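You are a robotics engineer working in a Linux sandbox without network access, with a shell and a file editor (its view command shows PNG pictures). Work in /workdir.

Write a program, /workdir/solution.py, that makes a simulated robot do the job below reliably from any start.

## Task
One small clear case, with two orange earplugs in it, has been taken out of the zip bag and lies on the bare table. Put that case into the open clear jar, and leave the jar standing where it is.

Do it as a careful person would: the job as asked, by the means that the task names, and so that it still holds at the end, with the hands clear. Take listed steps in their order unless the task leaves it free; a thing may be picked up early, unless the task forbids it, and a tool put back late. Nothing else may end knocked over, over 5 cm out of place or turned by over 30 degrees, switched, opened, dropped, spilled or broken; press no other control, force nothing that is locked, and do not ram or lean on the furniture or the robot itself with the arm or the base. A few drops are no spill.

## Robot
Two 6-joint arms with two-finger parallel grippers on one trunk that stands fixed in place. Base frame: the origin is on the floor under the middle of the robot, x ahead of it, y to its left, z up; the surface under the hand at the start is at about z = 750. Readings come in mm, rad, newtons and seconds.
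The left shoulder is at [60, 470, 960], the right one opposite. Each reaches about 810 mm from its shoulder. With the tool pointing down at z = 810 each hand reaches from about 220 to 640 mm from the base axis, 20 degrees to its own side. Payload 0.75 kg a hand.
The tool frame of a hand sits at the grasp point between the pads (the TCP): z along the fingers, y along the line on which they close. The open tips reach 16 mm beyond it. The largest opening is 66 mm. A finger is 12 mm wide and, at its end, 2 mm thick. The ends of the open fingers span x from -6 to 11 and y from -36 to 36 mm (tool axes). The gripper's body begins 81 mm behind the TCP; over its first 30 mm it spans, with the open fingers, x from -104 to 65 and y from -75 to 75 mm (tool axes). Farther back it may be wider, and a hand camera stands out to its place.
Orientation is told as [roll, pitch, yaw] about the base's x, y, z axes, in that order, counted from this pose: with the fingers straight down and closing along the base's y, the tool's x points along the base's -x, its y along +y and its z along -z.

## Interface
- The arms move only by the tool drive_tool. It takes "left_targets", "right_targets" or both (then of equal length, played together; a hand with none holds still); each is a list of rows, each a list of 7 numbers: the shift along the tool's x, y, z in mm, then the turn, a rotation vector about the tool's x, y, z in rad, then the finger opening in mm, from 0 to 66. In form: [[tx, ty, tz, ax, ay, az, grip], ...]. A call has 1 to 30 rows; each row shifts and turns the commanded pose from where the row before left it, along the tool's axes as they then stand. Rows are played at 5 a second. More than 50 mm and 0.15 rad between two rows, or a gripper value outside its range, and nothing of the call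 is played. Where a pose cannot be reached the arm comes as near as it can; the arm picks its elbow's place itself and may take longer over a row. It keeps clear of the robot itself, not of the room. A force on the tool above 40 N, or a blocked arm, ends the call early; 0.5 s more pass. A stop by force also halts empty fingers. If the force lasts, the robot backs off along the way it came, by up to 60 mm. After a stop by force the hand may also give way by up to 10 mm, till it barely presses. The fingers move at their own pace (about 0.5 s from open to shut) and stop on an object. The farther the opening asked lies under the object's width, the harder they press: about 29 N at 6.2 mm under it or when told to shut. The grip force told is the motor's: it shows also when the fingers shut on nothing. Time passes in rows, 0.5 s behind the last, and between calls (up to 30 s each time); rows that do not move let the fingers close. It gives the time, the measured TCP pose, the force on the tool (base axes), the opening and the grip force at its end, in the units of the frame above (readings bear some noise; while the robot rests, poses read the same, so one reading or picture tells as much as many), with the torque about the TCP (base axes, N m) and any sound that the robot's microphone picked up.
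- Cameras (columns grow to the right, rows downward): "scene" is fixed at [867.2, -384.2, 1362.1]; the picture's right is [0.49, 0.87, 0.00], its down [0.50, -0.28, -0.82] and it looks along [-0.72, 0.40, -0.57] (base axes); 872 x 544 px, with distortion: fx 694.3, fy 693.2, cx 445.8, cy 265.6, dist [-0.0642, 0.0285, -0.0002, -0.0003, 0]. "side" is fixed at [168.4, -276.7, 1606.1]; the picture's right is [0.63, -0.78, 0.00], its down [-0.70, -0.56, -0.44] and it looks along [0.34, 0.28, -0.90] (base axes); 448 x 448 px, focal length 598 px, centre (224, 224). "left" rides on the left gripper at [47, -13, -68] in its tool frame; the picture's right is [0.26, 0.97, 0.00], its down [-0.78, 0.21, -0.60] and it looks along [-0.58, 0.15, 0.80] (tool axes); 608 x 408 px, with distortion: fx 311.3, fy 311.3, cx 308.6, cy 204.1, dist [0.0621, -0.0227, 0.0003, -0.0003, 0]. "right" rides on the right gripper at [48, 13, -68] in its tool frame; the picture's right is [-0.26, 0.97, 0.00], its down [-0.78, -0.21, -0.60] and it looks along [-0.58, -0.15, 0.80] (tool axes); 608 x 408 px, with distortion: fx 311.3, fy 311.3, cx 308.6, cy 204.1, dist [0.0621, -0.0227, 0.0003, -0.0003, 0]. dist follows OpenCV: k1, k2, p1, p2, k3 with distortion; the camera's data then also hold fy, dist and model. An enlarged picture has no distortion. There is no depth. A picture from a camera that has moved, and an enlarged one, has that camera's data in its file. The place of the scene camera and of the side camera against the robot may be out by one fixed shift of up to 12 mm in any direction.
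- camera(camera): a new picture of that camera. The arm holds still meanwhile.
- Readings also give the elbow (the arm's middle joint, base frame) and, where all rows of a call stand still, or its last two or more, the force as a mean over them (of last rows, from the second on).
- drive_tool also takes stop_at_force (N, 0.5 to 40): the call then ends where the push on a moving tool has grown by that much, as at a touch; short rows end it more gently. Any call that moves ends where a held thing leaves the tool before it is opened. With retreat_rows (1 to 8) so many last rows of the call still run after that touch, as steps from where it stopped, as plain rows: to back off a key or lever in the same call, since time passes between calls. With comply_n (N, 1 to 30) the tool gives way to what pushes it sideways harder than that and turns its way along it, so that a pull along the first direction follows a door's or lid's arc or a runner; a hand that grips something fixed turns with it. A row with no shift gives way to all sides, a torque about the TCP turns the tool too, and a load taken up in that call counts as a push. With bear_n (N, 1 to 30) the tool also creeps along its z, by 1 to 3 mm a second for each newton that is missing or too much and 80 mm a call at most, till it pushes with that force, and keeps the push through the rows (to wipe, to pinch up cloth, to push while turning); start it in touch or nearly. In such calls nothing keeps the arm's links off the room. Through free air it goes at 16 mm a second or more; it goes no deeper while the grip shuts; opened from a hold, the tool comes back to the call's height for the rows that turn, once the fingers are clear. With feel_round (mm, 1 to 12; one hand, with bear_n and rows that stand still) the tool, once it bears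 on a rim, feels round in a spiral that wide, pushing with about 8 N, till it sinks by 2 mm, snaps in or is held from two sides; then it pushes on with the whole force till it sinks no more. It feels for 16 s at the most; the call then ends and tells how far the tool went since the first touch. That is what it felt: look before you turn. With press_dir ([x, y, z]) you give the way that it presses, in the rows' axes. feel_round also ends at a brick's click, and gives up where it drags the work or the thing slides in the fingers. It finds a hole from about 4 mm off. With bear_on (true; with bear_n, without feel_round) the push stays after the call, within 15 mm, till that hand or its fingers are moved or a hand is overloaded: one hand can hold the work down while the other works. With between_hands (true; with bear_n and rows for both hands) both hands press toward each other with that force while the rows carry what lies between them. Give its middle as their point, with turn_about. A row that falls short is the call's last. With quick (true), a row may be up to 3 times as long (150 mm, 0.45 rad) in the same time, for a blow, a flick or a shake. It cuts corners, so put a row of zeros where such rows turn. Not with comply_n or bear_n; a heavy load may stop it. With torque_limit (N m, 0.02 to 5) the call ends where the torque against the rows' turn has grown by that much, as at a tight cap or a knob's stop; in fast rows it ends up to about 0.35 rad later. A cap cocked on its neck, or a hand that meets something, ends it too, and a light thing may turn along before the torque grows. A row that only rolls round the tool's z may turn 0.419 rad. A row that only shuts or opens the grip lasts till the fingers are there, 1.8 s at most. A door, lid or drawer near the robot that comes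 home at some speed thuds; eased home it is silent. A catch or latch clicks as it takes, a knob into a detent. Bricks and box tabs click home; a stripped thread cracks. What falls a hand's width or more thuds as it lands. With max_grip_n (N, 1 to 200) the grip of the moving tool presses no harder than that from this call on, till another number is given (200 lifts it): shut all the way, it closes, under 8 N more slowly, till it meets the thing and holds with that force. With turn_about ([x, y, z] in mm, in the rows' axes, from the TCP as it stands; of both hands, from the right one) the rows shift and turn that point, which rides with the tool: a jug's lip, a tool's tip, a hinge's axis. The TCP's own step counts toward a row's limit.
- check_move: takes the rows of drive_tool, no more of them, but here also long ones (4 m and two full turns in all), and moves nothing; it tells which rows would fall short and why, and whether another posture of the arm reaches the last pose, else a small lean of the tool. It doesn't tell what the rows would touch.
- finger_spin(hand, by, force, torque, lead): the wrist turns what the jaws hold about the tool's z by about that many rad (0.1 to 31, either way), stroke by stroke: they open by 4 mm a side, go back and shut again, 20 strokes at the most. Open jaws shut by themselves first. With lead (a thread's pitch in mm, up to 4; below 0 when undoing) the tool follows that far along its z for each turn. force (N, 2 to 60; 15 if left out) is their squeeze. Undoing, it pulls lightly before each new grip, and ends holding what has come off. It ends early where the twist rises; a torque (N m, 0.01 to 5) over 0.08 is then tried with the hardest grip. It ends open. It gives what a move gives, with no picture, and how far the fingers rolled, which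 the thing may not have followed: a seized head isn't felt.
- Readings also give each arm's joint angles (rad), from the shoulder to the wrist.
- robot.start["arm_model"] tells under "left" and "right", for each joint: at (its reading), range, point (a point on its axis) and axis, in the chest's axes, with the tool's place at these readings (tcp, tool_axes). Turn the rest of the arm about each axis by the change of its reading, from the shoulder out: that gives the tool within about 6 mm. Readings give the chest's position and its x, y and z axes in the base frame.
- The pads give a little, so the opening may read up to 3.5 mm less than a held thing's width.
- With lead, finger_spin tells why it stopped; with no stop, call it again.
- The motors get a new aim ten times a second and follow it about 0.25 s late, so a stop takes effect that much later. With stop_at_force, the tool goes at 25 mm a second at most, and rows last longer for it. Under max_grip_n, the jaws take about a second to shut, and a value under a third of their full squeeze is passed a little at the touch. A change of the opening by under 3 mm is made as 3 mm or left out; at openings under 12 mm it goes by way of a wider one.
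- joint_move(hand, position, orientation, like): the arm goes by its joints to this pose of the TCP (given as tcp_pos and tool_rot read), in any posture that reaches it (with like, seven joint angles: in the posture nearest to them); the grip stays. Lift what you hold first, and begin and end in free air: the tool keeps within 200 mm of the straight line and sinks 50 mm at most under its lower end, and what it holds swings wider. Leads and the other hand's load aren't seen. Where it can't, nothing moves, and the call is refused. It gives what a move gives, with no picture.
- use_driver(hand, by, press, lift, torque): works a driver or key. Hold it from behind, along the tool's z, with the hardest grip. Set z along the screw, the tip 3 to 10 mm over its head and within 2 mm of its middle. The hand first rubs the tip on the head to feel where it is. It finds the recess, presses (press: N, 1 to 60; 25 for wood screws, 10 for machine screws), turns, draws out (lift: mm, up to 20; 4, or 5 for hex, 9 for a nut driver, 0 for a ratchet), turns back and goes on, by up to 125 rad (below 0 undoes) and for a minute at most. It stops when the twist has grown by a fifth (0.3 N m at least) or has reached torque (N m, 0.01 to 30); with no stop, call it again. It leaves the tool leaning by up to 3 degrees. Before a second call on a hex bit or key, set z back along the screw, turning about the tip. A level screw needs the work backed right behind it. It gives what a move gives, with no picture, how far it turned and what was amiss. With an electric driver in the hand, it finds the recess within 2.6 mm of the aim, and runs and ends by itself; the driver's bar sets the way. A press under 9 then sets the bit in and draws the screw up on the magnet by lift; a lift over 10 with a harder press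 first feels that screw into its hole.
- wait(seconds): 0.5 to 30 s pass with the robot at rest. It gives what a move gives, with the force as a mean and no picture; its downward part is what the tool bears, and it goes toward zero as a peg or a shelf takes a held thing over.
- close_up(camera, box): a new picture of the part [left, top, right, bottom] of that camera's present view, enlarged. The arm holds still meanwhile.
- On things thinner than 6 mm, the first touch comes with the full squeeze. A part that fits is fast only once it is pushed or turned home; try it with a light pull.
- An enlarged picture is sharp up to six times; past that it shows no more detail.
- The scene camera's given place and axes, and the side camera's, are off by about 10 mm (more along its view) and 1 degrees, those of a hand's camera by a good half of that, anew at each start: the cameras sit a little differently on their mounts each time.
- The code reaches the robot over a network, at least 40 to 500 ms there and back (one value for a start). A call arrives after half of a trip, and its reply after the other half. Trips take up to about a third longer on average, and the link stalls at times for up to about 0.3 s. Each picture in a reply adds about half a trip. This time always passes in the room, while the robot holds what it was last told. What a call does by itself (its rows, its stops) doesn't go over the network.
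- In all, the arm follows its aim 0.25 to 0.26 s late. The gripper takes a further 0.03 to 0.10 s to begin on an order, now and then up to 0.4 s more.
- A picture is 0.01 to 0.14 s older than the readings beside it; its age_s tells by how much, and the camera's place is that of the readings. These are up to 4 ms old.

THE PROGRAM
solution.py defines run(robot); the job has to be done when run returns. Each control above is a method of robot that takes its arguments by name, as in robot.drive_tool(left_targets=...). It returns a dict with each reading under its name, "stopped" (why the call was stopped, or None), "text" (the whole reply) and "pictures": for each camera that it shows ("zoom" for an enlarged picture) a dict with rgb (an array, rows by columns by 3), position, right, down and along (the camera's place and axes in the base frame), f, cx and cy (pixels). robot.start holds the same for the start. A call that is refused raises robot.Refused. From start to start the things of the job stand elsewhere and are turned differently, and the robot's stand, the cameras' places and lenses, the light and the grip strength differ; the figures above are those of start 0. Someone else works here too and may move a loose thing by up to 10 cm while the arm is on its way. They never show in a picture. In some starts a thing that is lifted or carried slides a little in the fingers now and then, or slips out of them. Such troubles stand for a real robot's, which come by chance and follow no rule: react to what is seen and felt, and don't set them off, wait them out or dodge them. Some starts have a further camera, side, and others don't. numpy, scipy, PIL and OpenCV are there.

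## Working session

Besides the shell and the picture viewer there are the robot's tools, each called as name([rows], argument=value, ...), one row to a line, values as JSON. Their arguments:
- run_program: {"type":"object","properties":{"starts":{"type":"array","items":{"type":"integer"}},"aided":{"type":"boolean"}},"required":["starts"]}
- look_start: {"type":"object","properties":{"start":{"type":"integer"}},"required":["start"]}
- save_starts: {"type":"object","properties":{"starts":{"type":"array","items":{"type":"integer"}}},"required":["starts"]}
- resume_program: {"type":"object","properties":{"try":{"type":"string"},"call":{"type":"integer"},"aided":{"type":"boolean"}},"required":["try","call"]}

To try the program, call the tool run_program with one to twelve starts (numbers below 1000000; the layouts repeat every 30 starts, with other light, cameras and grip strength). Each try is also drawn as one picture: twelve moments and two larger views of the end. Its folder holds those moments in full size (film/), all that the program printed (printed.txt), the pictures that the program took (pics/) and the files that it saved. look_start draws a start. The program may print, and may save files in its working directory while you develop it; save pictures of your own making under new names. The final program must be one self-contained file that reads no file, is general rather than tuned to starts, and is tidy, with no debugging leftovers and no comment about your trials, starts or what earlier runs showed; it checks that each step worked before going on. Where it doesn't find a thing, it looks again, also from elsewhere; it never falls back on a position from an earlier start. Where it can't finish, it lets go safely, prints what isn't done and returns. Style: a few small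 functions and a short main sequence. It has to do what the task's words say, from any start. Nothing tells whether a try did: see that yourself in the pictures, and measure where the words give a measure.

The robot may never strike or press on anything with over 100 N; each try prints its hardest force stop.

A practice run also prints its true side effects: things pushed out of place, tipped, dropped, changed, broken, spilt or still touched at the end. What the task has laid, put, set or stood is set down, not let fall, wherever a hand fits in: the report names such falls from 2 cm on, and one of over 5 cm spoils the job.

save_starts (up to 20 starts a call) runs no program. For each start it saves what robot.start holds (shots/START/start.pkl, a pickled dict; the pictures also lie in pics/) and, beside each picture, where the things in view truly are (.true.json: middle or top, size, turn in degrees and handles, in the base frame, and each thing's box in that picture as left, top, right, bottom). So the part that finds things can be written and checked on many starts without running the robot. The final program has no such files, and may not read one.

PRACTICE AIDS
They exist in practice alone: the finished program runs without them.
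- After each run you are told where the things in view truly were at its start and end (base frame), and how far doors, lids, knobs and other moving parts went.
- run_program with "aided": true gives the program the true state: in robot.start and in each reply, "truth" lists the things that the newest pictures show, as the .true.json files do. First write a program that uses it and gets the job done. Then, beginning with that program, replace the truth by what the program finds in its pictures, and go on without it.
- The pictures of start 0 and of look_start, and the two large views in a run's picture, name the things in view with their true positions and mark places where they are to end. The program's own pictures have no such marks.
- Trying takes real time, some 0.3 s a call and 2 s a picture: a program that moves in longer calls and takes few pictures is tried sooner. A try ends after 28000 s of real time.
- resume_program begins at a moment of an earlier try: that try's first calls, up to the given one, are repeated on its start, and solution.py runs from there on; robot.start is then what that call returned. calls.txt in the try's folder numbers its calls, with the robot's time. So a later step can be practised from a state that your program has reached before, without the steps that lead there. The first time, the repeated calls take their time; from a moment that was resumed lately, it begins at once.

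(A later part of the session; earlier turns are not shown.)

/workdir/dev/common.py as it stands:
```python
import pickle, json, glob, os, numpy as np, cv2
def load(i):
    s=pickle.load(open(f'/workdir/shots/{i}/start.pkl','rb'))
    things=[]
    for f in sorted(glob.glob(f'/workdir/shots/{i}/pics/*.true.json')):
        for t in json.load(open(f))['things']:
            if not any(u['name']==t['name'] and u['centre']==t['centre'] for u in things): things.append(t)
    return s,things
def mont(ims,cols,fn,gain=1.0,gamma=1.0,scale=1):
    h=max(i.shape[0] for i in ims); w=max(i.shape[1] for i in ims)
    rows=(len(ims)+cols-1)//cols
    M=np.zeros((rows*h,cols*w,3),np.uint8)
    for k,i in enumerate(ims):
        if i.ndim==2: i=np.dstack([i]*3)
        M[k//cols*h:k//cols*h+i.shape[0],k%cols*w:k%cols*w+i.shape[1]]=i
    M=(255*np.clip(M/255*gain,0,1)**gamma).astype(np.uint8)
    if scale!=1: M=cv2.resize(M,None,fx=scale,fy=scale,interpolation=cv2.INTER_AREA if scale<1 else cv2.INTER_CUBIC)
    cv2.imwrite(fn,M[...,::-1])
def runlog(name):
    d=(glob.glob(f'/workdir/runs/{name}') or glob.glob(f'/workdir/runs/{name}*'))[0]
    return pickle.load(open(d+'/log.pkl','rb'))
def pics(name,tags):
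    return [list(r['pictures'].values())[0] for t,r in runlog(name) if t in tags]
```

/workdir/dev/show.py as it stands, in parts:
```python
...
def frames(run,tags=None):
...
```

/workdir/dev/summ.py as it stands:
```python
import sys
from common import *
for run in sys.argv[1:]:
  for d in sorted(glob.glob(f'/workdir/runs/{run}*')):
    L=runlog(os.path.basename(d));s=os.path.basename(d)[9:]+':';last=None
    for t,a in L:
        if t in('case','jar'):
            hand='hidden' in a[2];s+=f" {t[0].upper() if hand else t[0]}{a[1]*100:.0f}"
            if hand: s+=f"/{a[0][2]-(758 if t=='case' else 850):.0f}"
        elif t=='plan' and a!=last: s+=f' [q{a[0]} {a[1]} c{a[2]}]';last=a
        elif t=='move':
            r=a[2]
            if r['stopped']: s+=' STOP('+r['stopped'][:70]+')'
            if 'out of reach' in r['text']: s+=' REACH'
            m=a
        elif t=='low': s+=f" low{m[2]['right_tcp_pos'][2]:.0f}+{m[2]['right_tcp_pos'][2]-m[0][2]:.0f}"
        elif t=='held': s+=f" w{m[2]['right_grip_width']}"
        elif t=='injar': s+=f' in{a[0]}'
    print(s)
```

run_program(starts=[1,2,34,7,29,3,6], aided=true)

```text
start 1: the program ran to its end; ended at 173 s after 80 calls; force stops 0; side effects: none; picture: runs/019_start1/film.png
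truly, at the start (base frame, mm): earplug case middle [421.0, -247.0, 755.0], turned -156.0 degrees; knobbed jar middle [505.0, -48.0, 800.0], turned -160.0 degrees; jar lid middle [350.0, 110.0, 772.0], turned 180.0 degrees; case lid middle [421.0, -247.0, 765.0], turned to -0.0 degrees (shut 0.0, open 170.0); earplug middle [415.0, -250.0, 757.0], turned -63.0 degrees; earplug middle [427.0, -244.0, 757.0], turned 117.0 degrees; case lid middle [594.0, -13.0, 784.0], turned to -0.0 degrees (shut 0.0, open 170.0); earplug middle [593.0, -6.0, 775.0], turned -177.0 degrees; earplug middle [595.0, -19.0, 775.0], turned 3.0 degrees; case lid middle [596.0, -50.0, 784.0], turned to -0.0 degrees (shut 0.0, open 170.0); earplug case middle [594.0, -13.0, 773.0], turned -90.0 degrees; earplug middle [589.0, -52.0, 775.0], turned -79.0 degrees; case lid middle [594.0, -9.0, 766.0], turned to -0.0 degrees (shut 0.0, open 170.0); earplug middle [586.0, -11.0, 758.0], turned -81.0 degrees; earplug case middle [596.0, -50.0, 773.0], turned -172.0 degrees; earplug middle [602.0, -48.0, 775.0], turned 101.0 degrees
truly, at the end (base frame, mm): earplug case middle [511.0, -41.0, 757.0], turned 105.0 degrees; knobbed jar middle [505.0, -48.0, 800.0], turned -160.0 degrees; case lid middle [453.0, 342.0, 769.0], turned to -0.0 degrees (shut 0.0, open 170.0); case lid middle [454.0, 422.0, 769.0], turned to -0.0 degrees (shut 0.0, open 170.0); spare case middle [453.0, 342.0, 759.0], turned -96.0 degrees; spare case middle [454.0, 422.0, 759.0], turned -83.0 degrees; sorting tray middle [480.0, 380.0, 761.0], turned -88.0 degrees; case lid middle [507.0, 418.0, 769.0], turned to -0.0 degrees (shut 0.0, open 170.0); case lid middle [505.0, 335.0, 769.0], turned to -0.0 degrees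 (shut 0.0, open 170.0); spare case middle [507.0, 418.0, 759.0], turned -92.0 degrees; spare case middle [505.0, 335.0, 759.0], turned -87.0 degrees; jar lid middle [350.0, 110.0, 772.0], turned 180.0 degrees
truly, parts that move: case lid turns from 0 (shut) to 170 (open) degrees: -0 at the start, -0 to -0 on the way, -0 at the end; case lid turns from 0 (shut) to 170 (open) degrees: -0 at the start, -0 to -0 on the way, -0 at the end; case lid turns from 0 (shut) to 170 (open) degrees: -0 at the start, -0 to -0 on the way, -0 at the end; case lid turns from 0 (shut) to 170 (open) degrees: -0 at the start, -0 to -0 on the way, -0 at the end; case lid turns from 0 (shut) to 170 (open) degrees: -0 at the start, -0 to -0 on the way, -0 at the end; case lid turns from 0 (shut) to 170 (open) degrees: -0 at the start, -0 to -0 on the way, -0 at the end; case lid turns from 0 (shut) to 170 (open) degrees: -0 at the start, -0 to -0 on the way, -0 at the end; case lid turns from 0 (shut) to 170 (open) degrees: -0 at the start, -0 to -0 on the way, -0 at the end
mode ('drop', 2, [0, 0, 0])
The case is in the jar.

start 2: the program ran to its end; ended at 175 s after 90 calls; force stops 0; side effects: none; picture: runs/019_start2/film.png
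truly, at the start (base frame, mm): earplug case middle [402.0, -210.0, 755.0], turned -133.0 degrees; knobbed jar middle [505.0, -48.0, 800.0], turned -160.0 degrees; jar lid middle [350.0, 110.0, 772.0], turned 180.0 degrees; case lid middle [594.0, -13.0, 784.0], turned to -0.0 degrees (shut 0.0, open 170.0); earplug middle [593.0, -6.0, 775.0], turned -177.0 degrees; earplug middle [595.0, -19.0, 775.0], turned 3.0 degrees; earplug case middle [594.0, -13.0, 773.0], turned -90.0 degrees; case lid middle [596.0, -50.0, 784.0], turned to -0.0 degrees (shut 0.0, open 170.0); earplug middle [589.0, -52.0, 775.0], turned -79.0 degrees; case lid middle [594.0, -9.0, 766.0], turned to -0.0 degrees (shut 0.0, open 170.0); earplug middle [586.0, -11.0, 758.0], turned -81.0 degrees; case lid middle [402.0, -210.0, 765.0], turned to -0.0 degrees (shut 0.0, open 170.0); earplug case middle [596.0, -50.0, 773.0], turned -172.0 degrees; earplug middle [602.0, -48.0, 775.0], turned 101.0 degrees; case lid middle [595.0, -46.0, 766.0], turned to -0.0 degrees (shut 0.0, open 170.0); earplug middle [406.0, -204.0, 757.0], turned 140.0 degrees
truly, at the end (base frame, mm): earplug case middle [504.0, -46.0, 757.0], turned -69.0 degrees; knobbed jar middle [505.0, -48.0, 800.0], turned -160.0 degrees; case lid middle [453.0, 342.0, 769.0], turned to -0.0 degrees (shut 0.0, open 170.0); case lid middle [454.0, 422.0, 769.0], turned to -0.0 degrees (shut 0.0, open 170.0); spare case middle [453.0, 342.0, 759.0], turned -96.0 degrees; spare case middle [454.0, 422.0, 759.0], turned -83.0 degrees; sorting tray middle [480.0, 380.0, 761.0], turned -88.0 degrees; case lid middle [507.0, 418.0, 769.0], turned to -0.0 degrees (shut 0.0, open 170.0); spare case middle [507.0, 418.0, 759.0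], turned -92.0 degrees; jar lid middle [350.0, 110.0, 772.0], turned 180.0 degrees
truly, parts that move: case lid turns from 0 (shut) to 170 (open) degrees: -0 at the start, -0 to -0 on the way, -0 at the end; case lid turns from 0 (shut) to 170 (open) degrees: -0 at the start, -0 to -0 on the way, -0 at the end; case lid turns from 0 (shut) to 170 (open) degrees: -0 at the start, -0 to -0 on the way, -0 at the end; case lid turns from 0 (shut) to 170 (open) degrees: -0 at the start, -0 to -0 on the way, -0 at the end; case lid turns from 0 (shut) to 170 (open) degrees: -0 at the start, -0 to -0 on the way, -0 at the end; case lid turns from 0 (shut) to 170 (open) degrees: -0 at the start, -0 to -0 on the way, -0 at the end; case lid turns from 0 (shut) to 170 (open) degrees: -0 at the start, -0 to -0 on the way, -0 at the end; case lid turns from 0 (shut) to 170 (open) degrees: -0 at the start, -0 to -0 on the way, -0 at the end
mode ('drop', 2, [10, 8, 0])
The case is in the jar.

start 34: the program ran to its end; ended at 148 s after 80 calls; force stops 0; side effects: none; picture: runs/019_start34/film.png
truly, at the start (base frame, mm): earplug case middle [450.0, -207.0, 755.0], turned 147.0 degrees; knobbed jar middle [555.0, -48.0, 800.0], turned -160.0 degrees; jar lid middle [400.0, 110.0, 772.0], turned 180.0 degrees; case lid middle [450.0, -207.0, 765.0], turned to -0.0 degrees (shut 0.0, open 170.0); earplug middle [444.0, -204.0, 757.0], turned -120.0 degrees; earplug middle [456.0, -210.0, 757.0], turned 60.0 degrees; case lid middle [503.0, 342.0, 769.0], turned to -0.0 degrees (shut 0.0, open 170.0); case lid middle [644.0, -13.0, 784.0], turned to -0.0 degrees (shut 0.0, open 170.0); spare case middle [503.0, 342.0, 759.0], turned -96.0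 degrees; earplug middle [643.0, -6.0, 775.0], turned -177.0 degrees; earplug middle [645.0, -20.0, 775.0], turned 3.0 degrees; earplug case middle [644.0, -13.0, 773.0], turned -90.0 degrees; earplug middle [636.0, -11.0, 758.0], turned -81.0 degrees; case lid middle [644.0, -9.0, 766.0], turned to -0.0 degrees (shut 0.0, open 170.0); case lid middle [646.0, -50.0, 784.0], turned to -0.0 degrees (shut 0.0, open 170.0); earplug middle [639.0, -52.0, 775.0], turned -80.0 degrees
truly, at the end (base frame, mm): earplug case middle [561.0, -43.0, 764.0], turned -160.0 degrees; knobbed jar middle [555.0, -48.0, 800.0], turned -160.0 degrees; case lid middle [503.0, 342.0, 769.0], turned to -0.0 degrees (shut 0.0, open 170.0); case lid middle [504.0, 422.0, 769.0], turned to -0.0 degrees (shut 0.0, open 170.0); spare case middle [503.0, 342.0, 759.0], turned -96.0 degrees; spare case middle [504.0, 422.0, 759.0], turned -83.0 degrees; sorting tray middle [530.0, 380.0, 761.0], turned -88.0 degrees; case lid middle [555.0, 335.0, 769.0], turned to -0.0 degrees (shut 0.0, open 170.0); case lid middle [557.0, 418.0, 769.0], turned to -0.0 degrees (shut 0.0, open 170.0); spare case middle [555.0, 335.0, 759.0], turned -87.0 degrees; spare case middle [557.0, 418.0, 759.0], turned -92.0 degrees; jar lid middle [400.0, 110.0, 772.0], turned 180.0 degrees
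truly, parts that move: case lid turns from 0 (shut) to 170 (open) degrees: -0 at the start, -0 to -0 on the way, -0 at the end; case lid turns from 0 (shut) to 170 (open) degrees: -0 at the start, -0 to -0 on the way, -0 at the end; case lid turns from 0 (shut) to 170 (open) degrees: -0 at the start, -0 to -0 on the way, -0 at the end; case lid turns from 0 (shut) to 170 (open) degrees: -0 at the start, -0 to -0 on the way, -0 at the end; case lid turns from 0 (shut) to 170 (open) degrees: -0 at the start, -0 to -0 on the way, -0 at the end; case lid turns from 0 (shut) to 170 (open) degrees: -0 at the start, -0 to -0 on the way, -0 at the end; case lid turns from 0 (shut) to 170 (open) degrees: -0 at the start, -0 to -0 on the way, -0 at the end; case lid turns from 0 (shut) to 170 (open) degrees: -0 at the start, -0 to -0 on the way, -0 at the end
mode ('drop', 2, [0, -8, 0])
The case is in the jar.

start 7: the program ran to its end; ended at 254 s after 103 calls; force stops 0; side effects: none; picture: runs/019_start7/film.png
truly, at the start (base frame, mm): earplug case middle [426.0, -251.0, 755.0], turned 68.0 degrees; knobbed jar middle [505.0, -48.0, 800.0], turned -160.0 degrees; jar lid middle [350.0, 110.0, 772.0], turned 180.0 degrees; case lid middle [426.0, -251.0, 765.0], turned to -0.0 degrees (shut 0.0, open 170.0); earplug middle [424.0, -258.0, 757.0], turned -19.0 degrees; earplug middle [428.0, -245.0, 757.0], turned 161.0 degrees; case lid middle [594.0, -13.0, 784.0], turned to -0.0 degrees (shut 0.0, open 170.0); case lid middle [596.0, -50.0, 784.0], turned to -0.0 degrees (shut 0.0, open 170.0); earplug middle [589.0, -52.0, 775.0], turned -80.0 degrees; earplug middle [593.0, -6.0, 775.0], turned -177.0 degrees; earplug middle [595.0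, -20.0, 775.0], turned 3.0 degrees; earplug case middle [594.0, -13.0, 773.0], turned -90.0 degrees; earplug middle [586.0, -11.0, 758.0], turned -81.0 degrees; case lid middle [594.0, -9.0, 766.0], turned to -0.0 degrees (shut 0.0, open 170.0); earplug case middle [596.0, -50.0, 773.0], turned -172.0 degrees; earplug middle [602.0, -49.0, 775.0], turned 101.0 degrees
truly, at the end (base frame, mm): earplug case middle [584.0, -207.0, 767.0], turned 117.0 degrees; knobbed jar middle [505.0, -48.0, 800.0], turned -160.0 degrees; case lid middle [453.0, 342.0, 769.0], turned to -0.0 degrees (shut 0.0, open 170.0); case lid middle [454.0, 422.0, 769.0], turned to -0.0 degrees (shut 0.0, open 170.0); spare case middle [453.0, 342.0, 759.0], turned -96.0 degrees; spare case middle [454.0, 422.0, 759.0], turned -83.0 degrees; sorting tray middle [480.0, 380.0, 761.0], turned -88.0 degrees; case lid middle [505.0, 335.0, 769.0], turned to -0.0 degrees (shut 0.0, open 170.0); case lid middle [507.0, 418.0, 769.0], turned to -0.0 degrees (shut 0.0, open 170.0); spare case middle [505.0, 335.0, 759.0], turned -87.0 degrees; spare case middle [507.0, 418.0, 759.0], turned -92.0 degrees; jar lid middle [350.0, 110.0, 772.0], turned 180.0 degrees; case lid middle [575.0, -212.0, 768.0], turned to -0.0 degrees (shut 0.0, open 170.0)
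truly, parts that move: case lid turns from 0 (shut) to 170 (open) degrees: -0 at the start, -0 to -0 on the way, -0 at the end; case lid turns from 0 (shut) to 170 (open) degrees: -0 at the start, -0 to -0 on the way, -0 at the end; case lid turns from 0 (shut) to 170 (open) degrees: -0 at the start, -0 to -0 on the way, -0 at the end; case lid turns from 0 (shut) to 170 (open) degrees: -0 at the start, -0 to -0 on the way, -0 at the end; case lid turns from 0 (shut) to 170 (open) degrees: -0 at the start, -0 to -0 on the way, -0 at the end; case lid turns from 0 (shut) to 170 (open) degrees: -0 at the start, -0 to -0 on the way, -0 at the end; case lid turns from 0 (shut) to 170 (open) degrees: -0 at the start, -0 to -0 on the way, -0 at the end; case lid turns from 0 (shut) to 170 (open) degrees: -0 at the start, -0 to -0 on the way, -0 at the end
mode ('drop', 2, [25, -5, 0])
Not done: the case is not in the jar.

start 29: the program ran to its end; ended at 152 s after 75 calls; force stops 0; side effects: earplugb was pushed out of place; picture: runs/019_start29/film.png
truly, at the start (base frame, mm): earplug case middle [537.0, -151.0, 755.0], turned 124.0 degrees; knobbed jar middle [605.0, -48.0, 800.0], turned -160.0 degrees; jar lid middle [450.0, 110.0, 772.0], turned 180.0 degrees; case lid middle [537.0, -151.0, 765.0], turned to -0.0 degrees (shut 0.0, open 170.0); earplug middle [532.0, -146.0, 757.0], turned -143.0 degrees; earplug middle [541.0, -156.0, 757.0], turned 37.0 degrees
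truly, at the end (base frame, mm): earplug case middle [602.0, -53.0, 769.0], turned 107.0 degrees; knobbed jar middle [604.0, -48.0, 800.0], turned -159.0 degrees; case lid middle [553.0, 342.0, 769.0], turned to -0.0 degrees (shut 0.0, open 170.0); case lid middle [554.0, 422.0, 769.0], turned to -0.0 degrees (shut 0.0, open 170.0); spare case middle [553.0, 342.0, 759.0], turned -96.0 degrees; spare case middle [554.0, 422.0, 759.0], turned -83.0 degrees; sorting tray middle [580.0, 380.0, 761.0], turned -88.0 degrees; case lid middle [605.0, 335.0, 769.0], turned to -0.0 degrees (shut 0.0, open 170.0); case lid middle [607.0, 418.0, 769.0], turned to -0.0 degrees (shut 0.0, open 170.0); jar lid middle [450.0, 110.0, 772.0], turned 180.0 degrees; spare case middle [605.0, 335.0, 759.0], turned -87.0 degrees; spare case middle [607.0, 418.0, 759.0], turned -92.0 degrees
truly, parts that move: case lid turns from 0 (shut) to 170 (open) degrees: -0 at the start, -0 to -0 on the way, -0 at the end; case lid turns from 0 (shut) to 170 (open) degrees: -0 at the start, -0 to -0 on the way, -0 at the end; case lid turns from 0 (shut) to 170 (open) degrees: -0 at the start, -0 to -0 on the way, -0 at the end; case lid turns from 0 (shut) to 170 (open) degrees: -0 at the start, -0 to -0 on the way, -0 at the end; case lid turns from 0 (shut) to 170 (open) degrees: -0 at the start, -0 to -0 on the way, -0 at the end; case lid turns from 0 (shut) to 170 (open) degrees: -0 at the start, -0 to -0 on the way, -0 at the end; case lid turns from 0 (shut) to 170 (open) degrees: -0 at the start, -0 to -0 on the way, -0 at the end; case lid turns from 0 (shut) to 170 (open) degrees: -0 at the start, -0 to -0 on the way, -0 at the end
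mode ('drop', 1, [0, 0, 0])
The case is in the jar.

start 3: the program ran to its end; ended at 311 s after 122 calls; force stops 0; side effects: none; picture: runs/019_start3/film.png
truly, at the start (base frame, mm): earplug case middle [459.0, -280.0, 755.0], turned -18.0 degrees; knobbed jar middle [505.0, -98.0, 800.0], turned -160.0 degrees; jar lid middle [350.0, 60.0, 772.0], turned 180.0 degrees; case lid middle [594.0, -63.0, 784.0], turned to -0.0 degrees (shut 0.0, open 170.0); earplug middle [593.0, -56.0, 775.0], turned -177.0 degrees; case lid middle [453.0, 292.0, 769.0], turned to -0.0 degrees (shut 0.0, open 170.0); earplug middle [595.0, -70.0, 775.0], turned 3.0 degrees; earplug case middle [594.0, -63.0, 773.0], turned -90.0 degrees; case lid middle [594.0, -59.0, 766.0], turned to -0.0 degrees (shut 0.0, open 170.0); earplug middle [586.0, -61.0, 758.0], turned -81.0 degrees; case lid middle [596.0, -100.0, 784.0], turned to -0.0 degrees (shut 0.0, open 170.0); spare case middle [453.0, 292.0, 759.0], turned -96.0 degrees; earplug middle [589.0, -102.0, 775.0], turned -80.0 degrees; case lid middle [505.0, 285.0, 769.0], turned to -0.0 degrees (shut 0.0, open 170.0); earplug case middle [594.0, -60.0, 756.0], turned -174.0 degrees; earplug middle [600.0, -58.0, 758.0], turned 99.0 degrees
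truly, at the end (base frame, mm): earplug case middle [466.0, -209.0, 768.0], turned 40.0 degrees; knobbed jar middle [505.0, -98.0, 800.0], turned -160.0 degrees; case lid middle [454.0, 372.0, 769.0], turned to -0.0 degrees (shut 0.0, open 170.0); case lid middle [453.0, 292.0, 769.0], turned to -0.0 degrees (shut 0.0, open 170.0); spare case middle [454.0, 372.0, 759.0], turned -83.0 degrees; spare case middle [453.0, 292.0, 759.0], turned -96.0 degrees; case lid middle [507.0, 368.0, 769.0], turned to -0.0 degrees (shut 0.0, open 170.0); sorting tray middle [480.0, 330.0, 761.0], turned -88.0 degrees; earplug middle [463.0, -217.0, 766.0], turned -35.0 degrees; spare case middle [507.0, 368.0, 759.0], turned -92.0 degrees; case lid middle [505.0, 285.0, 769.0], turned to -0.0 degrees (shut 0.0, open 170.0); case lid middle [473.0, -216.0, 770.0], turned to -0.0 degrees (shut 0.0, open 170.0); spare case middle [505.0, 285.0, 759.0], turned -87.0 degrees; earplug middle [477.0, -206.0, 765.0], turned 130.0 degrees; spare zip bag middle [477.0, 603.0, 751.0]
truly, parts that move: case lid turns from 0 (shut) to 170 (open) degrees: -0 at the start, -0 to -0 on the way, -0 at the end; case lid turns from 0 (shut) to 170 (open) degrees: -0 at the start, -0 to -0 on the way, -0 at the end; case lid turns from 0 (shut) to 170 (open) degrees: -0 at the start, -0 to -0 on the way, -0 at the end; case lid turns from 0 (shut) to 170 (open) degrees: -0 at the start, -0 to -0 on the way, -0 at the end; case lid turns from 0 (shut) to 170 (open) degrees: -0 at the start, -0 to -0 on the way, -0 at the end; case lid turns from 0 (shut) to 170 (open) degrees: -0 at the start, -0 to -0 on the way, -0 at the end; case lid turns from 0 (shut) to 170 (open) degrees: -0 at the start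, -0 to -0 on the way, -0 at the end; case lid turns from 0 (shut) to 170 (open) degrees: -0 at the start, -0 to -0 on the way, -0 at the end
mode ('drop', 2, [-10, -8, 0])
Not done: the case is not in the jar.

start 6: the program ran to its end; ended at 322 s after 162 calls; force stops 0; side effects: earpluga was pushed out of place; earplugb was pushed out of place; picture: runs/019_start6/film.png
truly, at the start (base frame, mm): earplug case middle [385.0, -249.0, 755.0], turned 34.0 degrees; knobbed jar middle [505.0, -48.0, 800.0], turned -160.0 degrees; case lid middle [385.0, -249.0, 765.0], turned to -0.0 degrees (shut 0.0, open 170.0); earplug middle [380.0, -253.0, 757.0], turned -53.0 degrees; earplug middle [390.0, -245.0, 757.0], turned 127.0 degrees; jar lid middle [350.0, 110.0, 772.0], turned 180.0 degrees; case lid middle [594.0, -13.0, 784.0], turned to -0.0 degrees (shut 0.0, open 170.0); case lid middle [596.0, -50.0, 784.0], turned to -0.0 degrees (shut 0.0, open 170.0); earplug middle [593.0, -6.0, 775.0], turned -177.0 degrees; earplug middle [589.0, -52.0, 775.0], turned -79.0 degrees; earplug middle [595.0, -19.0, 775.0], turned 3.0 degrees; earplug case middle [594.0, -13.0, 773.0], turned -90.0 degrees; earplug middle [586.0, -11.0, 758.0], turned -81.0 degrees; case lid middle [594.0, -9.0, 766.0], turned to -0.0 degrees (shut 0.0, open 170.0); earplug case middle [596.0, -50.0, 773.0], turned -172.0 degrees; earplug middle [602.0, -48.0, 775.0], turned 101.0 degrees
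truly, at the end (base frame, mm): earplug case middle [489.0, -51.0, 769.0], turned 173.0 degrees; knobbed jar middle [508.0, -65.0, 800.0], turned -160.0 degrees; case lid middle [453.0, 342.0, 769.0], turned to -0.0 degrees (shut 0.0, open 170.0); case lid middle [454.0, 422.0, 769.0], turned to -0.0 degrees (shut 0.0, open 170.0); spare case middle [453.0, 342.0, 759.0], turned -96.0 degrees; spare case middle [454.0, 422.0, 759.0], turned -83.0 degrees; sorting tray middle [480.0, 380.0, 761.0], turned -88.0 degrees; jar lid middle [350.0, 110.0, 772.0], turned 180.0 degrees; earplug middle [494.0, -155.0, 755.0], turned -56.0 degrees; earplug middle [516.0, -157.0, 762.0], turned 17.0 degrees
truly, parts that move: case lid turns from 0 (shut) to 170 (open) degrees: -0 at the start, -0 to -0 on the way, -0 at the end; case lid turns from 0 (shut) to 170 (open) degrees: -0 at the start, -0 to -0 on the way, -0 at the end; case lid turns from 0 (shut) to 170 (open) degrees: -0 at the start, -0 to -0 on the way, -0 at the end; case lid turns from 0 (shut) to 170 (open) degrees: -0 at the start, -0 to -0 on the way, -0 at the end; case lid turns from 0 (shut) to 170 (open) degrees: -0 at the start, -0 to -0 on the way, -0 at the end; case lid turns from 0 (shut) to 170 (open) degrees: -0 at the start, -0 to -0 on the way, -0 at the end; case lid turns from 0 (shut) to 170 (open) degrees: -0 at the start, -0 to -0 on the way, -0 at the end; case lid turns from 0 (shut) to 170 (open) degrees: -0 at the start, -0 to -0 on the way, -0 at the end
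mode ('drop', 1, [0, 0, 0])
Not done: the case is not in the jar.
```

```bash
cd /workdir/dev && python summ.py 018 019 | cut -c1-520; for d in ../runs/018* ../runs/019*; do echo $d; grep -A8 DROPPED $d/trace.txt | grep -E '^(case|jar)' | head -3; done
```

```text
19: j64 c87 [q2s0.0 0 c-5] C83/5 j65 c86 C88/3 C89/2 low771+8 w34.4 J59/-7 J48/-8 j64 c77 [q2s0.2 25 c40] C76/4 j64 c78 [q1s0.2 30 c56] C78/0 C81/-1 low769+4 w36.1 J59/-7 J37/-7 J42/-10 J43/-12 J63/-8 in30
1: j62 c87 [q2s0.0 0 c-3] C88/4 j62 c87 C91/3 C92/2 low771+5 w34.5 J64/-5 J65/-4 j62 c87 [q0s0.0 -15 c2] C80/-2 j62 c15 j22 [q0s0.0 -5 c-2] C85/-0 C83/-1 low770+5 w34.5 J63/-5 J55/-4 J44/1 J49/0 J77/-1 in35
2: j60 c81 [q0s0.0 0 c-4] C84/4 j61 c81 [q0s0.0 0 c-3] C86/3 C87/1 low771+6 w34.4 J69/-5 J68/-6 j60 c74 [q0s0.0 10 c-2] C82/5 j61 c74 [q2s0.0 20 c6] REACH C82/4 j60 c75 [q2s-0.2 0 c7] C83/4 j60 c74 [q0s0.0 15 c7] C81/5 j60 c74 [q2s0.0 15 c7] C81/5 C85/3 low773+3 w34.5 J68/-4 J60/-6 J60/-2 J64/-2 J80/-2 in34
29: j58 c84 [q3s-0.2 20 c40] C77/6 j58 c85 [q3s-0.2 20 c34] C79/5 C84/4 low774+6 w36.1 J54/-3 j58 c73 [q1s-0.4 -30 c91] C43/-0 j58 c73 [q0s-0.4 -35 c84] C40/4 C49/4 low776+0 w40.0 J49/-4 J42/-6 J45/-5 J42/-10 J54/-5 in12
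3: j55 c81 [q2s0.0 0 c-5] C79/6 j56 c80 C83/4 C89/3 low771+5 w34.3 J65/-7 J65/-4 j55 c7 c57 [q1s0.0 15 c15] C4/2 C13/3 C11/4 C22/4 C55/-2 [q2s0.0 20 c8] C6/3 C8/3 C4/2 j55 c9 c57 [q1s0.0 15 c15] C4/4 C14/4 C11/3 C18/3 C55/-2 [q2s0.0 20 c9] C6/3 C11/2 C3/4 j55 c8 c56 [q1s0.0 15 c15] C3/2 C14/4 C10/3 C19/2 C54/-3 [q2s0.0 20 c9] C7/3 C9/3 C5/3
34: j61 c87 [q2s0.0 0 c-5] C83/6 j61 c61 [q2s0.2 0 c7] C84/2 C85/1 low772+8 w34.5 J65/2 J62/-4 j62 c79 [q2s0.0 25 c18] C74/12 j62 c79 [q1s0.0 25 c37] C78/7 C79/6 low777+3 w34.5 J68/2 J53/-4 J35/-0 J49/-5 J73/-4 in29
6: j43 c78 [q0s0.0 0 c-3] C81/3 j43 c79 C84/3 C83/2 low772+7 w34.4 J70/-3 j43 c75 [q3s0.0 20 c18] C69/2 j43 c76 [q2s0.0 20 c4] C71/0 C77/-0 low770+3 w34.8 J68/-3 J61/-2 J42/5 J41/4 J35/-1 J39/7 J34/0 j16 j21 J66/-3 J68/-3 J61/-2 J55/2 J61/1 J72/0 in0 j46 c22 c9 C11/3 C3/3 C2/3 C16/4 C11/2 C7/2 j46 c21 c9 C11/3 C3/2 C3/3 C17/4 C13/3 C2/3
7: j46 c80 [q0s0.0 0 c-4] C82/7 j46 c60 C87/4 C89/2 low772+5 w34.3 J57/-5 J56/-5 j46 c33 [q2s-0.2 20 c15] C25/-1 c31 C11/2 C3/3 C2/3 C7/3 C12/4 C3/3 j46 c34 [q2s-0.2 20 c22] C30/-0 c30 C11/3 C3/3 C2/3 C7/3 C12/3 C3/3 j46 c34 [q2s0.2 25 c26] C8/3 c31 C11/2 C3/4 C2/2 C8/3 C12/3 C3/4
../runs/018_start19
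jar [607.25, -53.42, 842.41, 0.01, -0.02] q=0.48
../runs/019_start1
jar [498.97, -45.52, 846.23, -0.04, 0.02] q=0.65
../runs/019_start2
jar [501.6, -50.45, 844.37, 0.02, 0.02] q=0.68
../runs/019_start29
jar [601.64, -44.08, 846.64, 0.01, -0.01] q=0.54
../runs/019_start3
jar [499.56, -99.6, 845.76, -0.01, 0.04] q=0.65
../runs/019_start34
jar [553.67, -50.51, 846.11, 0.05, -0.08] q=0.62
../runs/019_start6
jar [503.28, -46.06, 847.4, -0.03, 0.01] q=0.70
../runs/019_start7
jar [503.37, -51.97, 844.59, 0.04, 0.01] q=0.56
```

```bash
cd /workdir/dev && python - <<'E'
from show import *
fr=frames('019_start6')[:24]
mont(fr[4:20],4,'m.png')
E
```

```text
(no output)
```

View /workdir/dev/m.png

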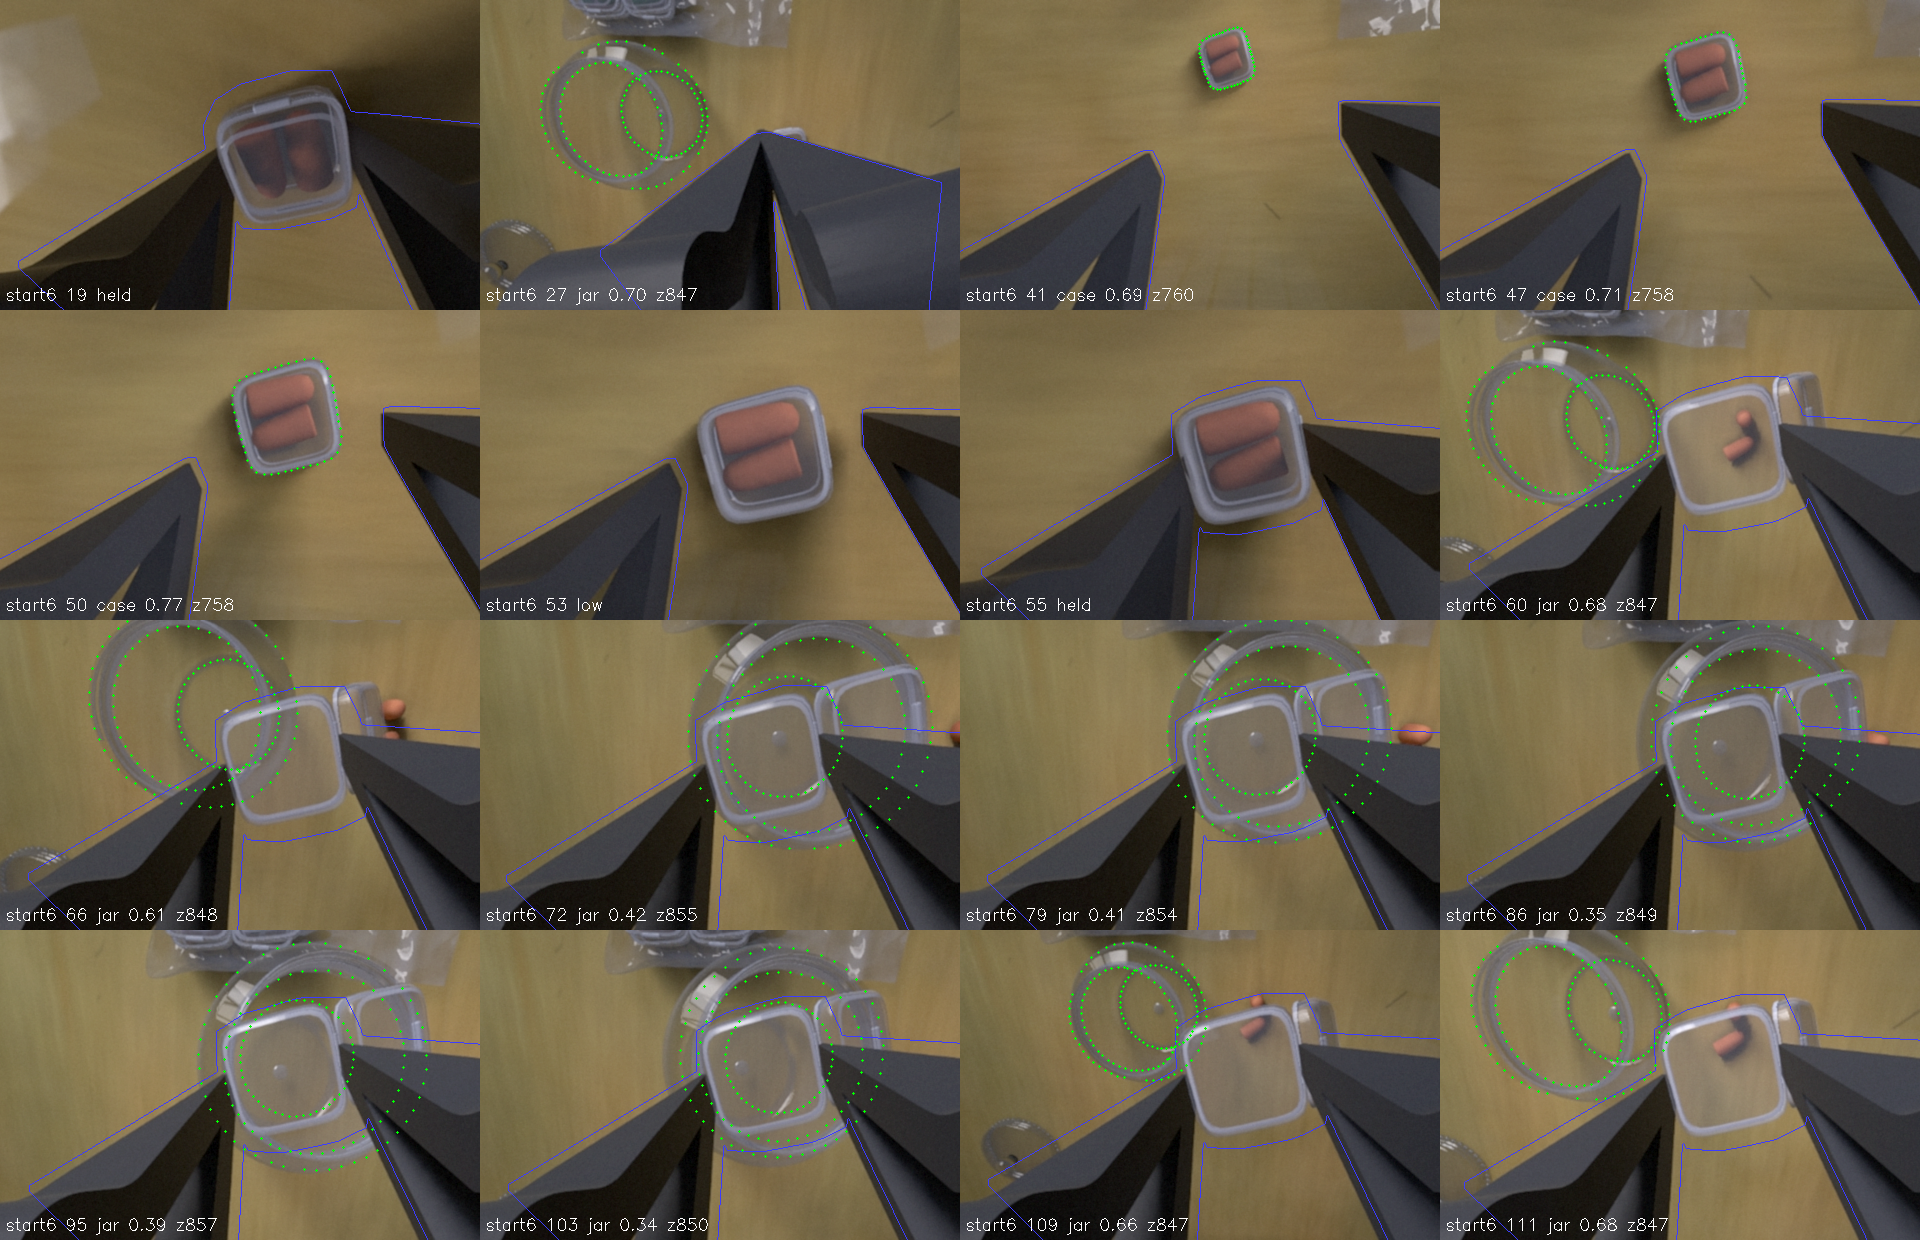

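```bash
cd /workdir/dev && python - <<'E'
from show import *
fr=frames('019_start29')
print(len(fr))
mont(fr[5:17],4,'m.png')
E
grep -n -A14 DROPPED ../runs/019_start6/trace.txt | cut -c1-200 | head -5; grep -n -B6 -A6 '^held' ../runs/019_start6/trace.txt | cut -c1-200 | tail -14
```

```text
17
27:DROPPED 
28-jar [503.28, -46.06, 847.4, -0.03, 0.01] q=0.70
29-move t=52.4 [490. -98. 938.] off=[ 0.5 -2.3  0.7] w=0.0 F=[-14.7, -15.0, -3.7]  
30-move t=54.2 [490. -98. 916.] off=[ 1.7 -0.1  7. ] w=0.0 F=[3.9, 2.6, 6.5]  
31-move t=55.5 [490. -98. 904.] off=[ 1.7 -0.1  7.3] w=0.0 F=[4.4, 2.8, 6.2]  
--
50-move t=93.4 [ 483. -179.  790.] off=[2.2 0.3 5.7] w=58.1 F=[-0.7, -1.6, 5.3]  
51-case [481.94, -164.11, 757.55, 0.29] q=0.77
52-move t=96.8 [ 481. -170.  765.] off=[-1.  -1.5  2.6] w=58.1 F=[-14.3, -9.3, 4.9]  
53-move t=97.9 [ 484. -168.  768.] off=[-0.1 -0.3  2.5] w=58.1 F=[-17.7, -9.2, 3.9]  
54-low 
55-move t=100.1 [ 484. -168.  768.] off=[0.5 0.4 3.2] w=34.8 F=[-11.3, -6.6, 4.6]  
56:held 
57-move t=102.6 [ 489. -184.  815.] off=[ -3.3   1.2 -14.9] w=34.8 F=[11.3, 7.3, -7.0]  
58-move t=105.2 [ 489. -184.  940.] off=[ -2.    1.4 -18.3] w=34.8 F=[-2.6, 0.4, -8.1]  
59-move t=112.0 [ 506. -148.  941.] off=[ -1.9  -7.1 -13.3] w=34.4 F=[16.8, 12.0, -1.0]  ['heard: thud, thud']
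60-move t=113.9 [ 506. -148.  941.] off=[  0.7  -0.4 -12.9] w=34.4 F=[18.3, 13.7, 0.6]  
61-jar [499.12, -44.42, 847.49, -0.03, 0.01] q=0.68
62-move t=117.5 [484. -96. 938.] off=[-0.3 -1.4  2.6] w=34.4 F=[-14.8, -15.5, -3.9]  
```

View /workdir/dev/m.png

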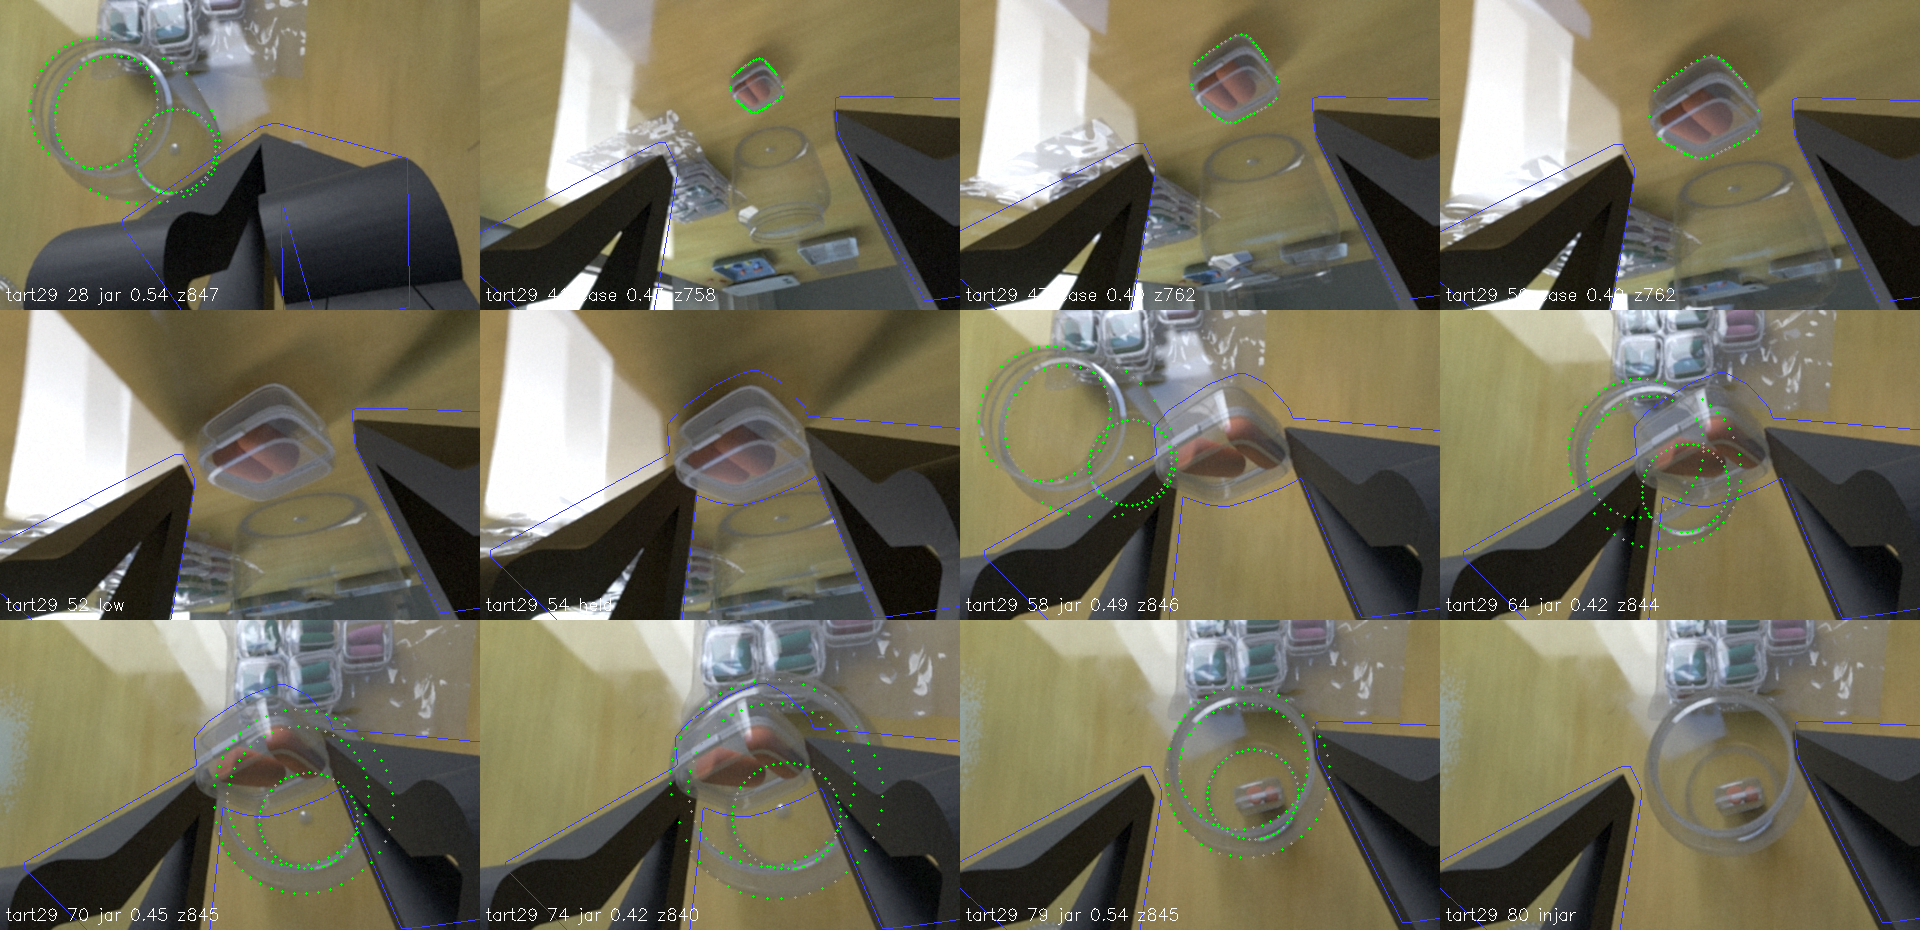

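```bash
cd /workdir/runs/019_start29 && ls . film pics | head -80; tail -5 calls.txt | cut -c1-200; ls pics | tail -5
```

```text
.:
calls.txt
film
film.png
log.pkl
pics
printed.txt
solution.py
trace.txt

film:
00_0s.png
01_14s.png
02_28s.png
03_38s.png
04_51s.png
05_62s.png
06_81s.png
07_96s.png
08_111s.png
09_125s.png
10_140s.png
11_152s.png

pics:
000_left.json
000_left.png
000_right.json
000_right.png
000_scene.json
000_scene.png
000_side.json
000_side.png
004_side.json
004_side.png
005_side.json
005_side.png
008_right.json
008_right.png
009_side.json
009_side.png
013_right.json
013_right.png
017_right.json
017_right.png
019_right.json
019_right.png
022_right.json
022_right.png
033_right.json
033_right.png
045_side.json
045_side.png
046_side.json
046_side.png
049_right.json
049_right.png
050_side.json
050_side.png
054_right.json
054_right.png
058_right.json
058_right.png
060_right.json
060_right.png
063_right.json
063_right.png
068_right.json
068_right.png
075_right.json
075_right.png
082_right.json
082_right.png
087_right.json
087_right.png
093_right.json
093_right.png
71 139.9 s drive_tool
72 141.1 s drive_tool
73 141.3 s camera
74 148.8 s drive_tool
75 151.8 s drive_tool
082_right.png
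087_right.json
087_right.png
093_right.json
093_right.png
```

View /workdir/runs/019_start29/film.png

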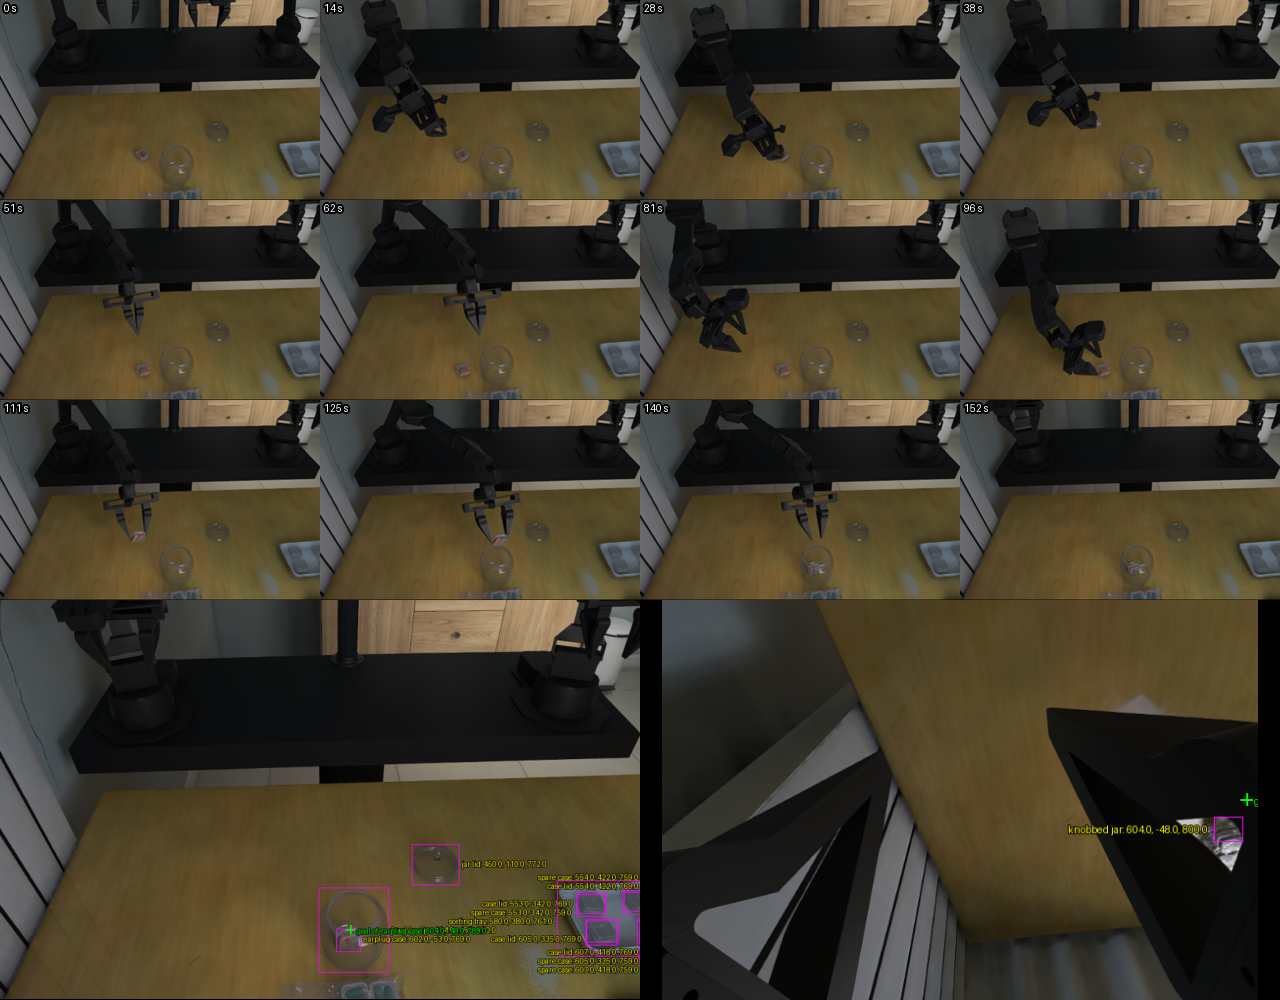

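```bash
cd /workdir/dev && python - <<'E'
from common import *
a=cv2.imread('/workdir/runs/019_start29/film/11_152s.png')[...,::-1]; print(a.shape)
h,w=a.shape[:2]
cx,cy=int(w*350/640),int(h*338/400)
A=cv2.resize(a[cy-45:cy+45,cx-45:cx+45],None,fx=6,fy=6,interpolation=cv2.INTER_CUBIC)
b=cv2.imread('/workdir/runs/019_start29/pics/093_right.png')[...,::-1]
B=cv2.resize(b[132:222,295:385],None,fx=6,fy=6,interpolation=cv2.INTER_CUBIC)
mont([A,B],2,'m.png',gain=1.5)
E
cat ../runs/019_start29/printed.txt; cat ../shots/0/pics/000_scene.true.json | head -c 1500
```

```text
(400, 640, 3)
mode ('drop', 1, [0, 0, 0])
The case is in the jar.
{"time_s": 0.0, "things": [{"name": "earplug case", "centre": [414.0, -200.0, 755.0], "size": [35.0, 35.0, 10.0], "yaw": 169.0, "tilt": 0, "foot_top_z": [750.0, 760.0], "box": [375, 449, 411, 484]}, {"name": "knobbed jar", "centre": [505.0, -48.0, 800.0], "size": [99.0, 99.0, 100.0], "yaw": -160.0, "tilt": 0, "foot_top_z": [750.0, 850.0], "box": [513, 384, 609, 503]}, {"name": "jar lid", "centre": [350.0, 110.0, 772.0], "size": [79.0, 79.0, 44.0], "yaw": 180.0, "tilt": 0, "foot_top_z": [750.0, 794.0], "box": [552, 316, 614, 364]}, {"name": "case lid", "centre": [414.0, -200.0, 765.0], "handles": [[418.0, -182.0, 762.0]], "moves": "turns", "axis": [0.98, -0.19, 0.0], "pivot": [411.0, -218.0, 760.0], "now": -0.0, "shut_open": [0.0, 170.0], "box": [375, 446, 411, 479]}, {"name": "earplug", "centre": [421.0, -200.0, 757.0], "size": [24.0, 11.0, 11.0], "yaw": 82.0, "tilt": 1, "foot_top_z": [752.0, 763.0], "box": [383, 464, 406, 479]}, {"name": "earplug", "centre": [407.0, -199.0, 757.0], "size": [24.0, 11.0, 11.0], "yaw": -98.0, "tilt": 1, "foot_top_z": [752.0, 763.0], "box": [380, 453, 403, 468]}, {"name": "case lid", "centre": [594.0, -13.0, 784.0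], "handles": [[576.0, -13.0, 780.0]], "moves": "turns", "axis": [-0.01, 1.0, 0.0], "pivot": [612.0, -13.0, 779.0], "now": -0.0, "shut_open": [0.0, 170.0], "box": [617, 482, 663, 521]}, {"name": "earplug", "centre": [593.0, -6.0, 775.0], "size": [24.0, 11.0, 11.0], "yaw": -177.0, "tilt": 1, "foot_top_z": [770.0, 781.0], "box": [633, 490
```

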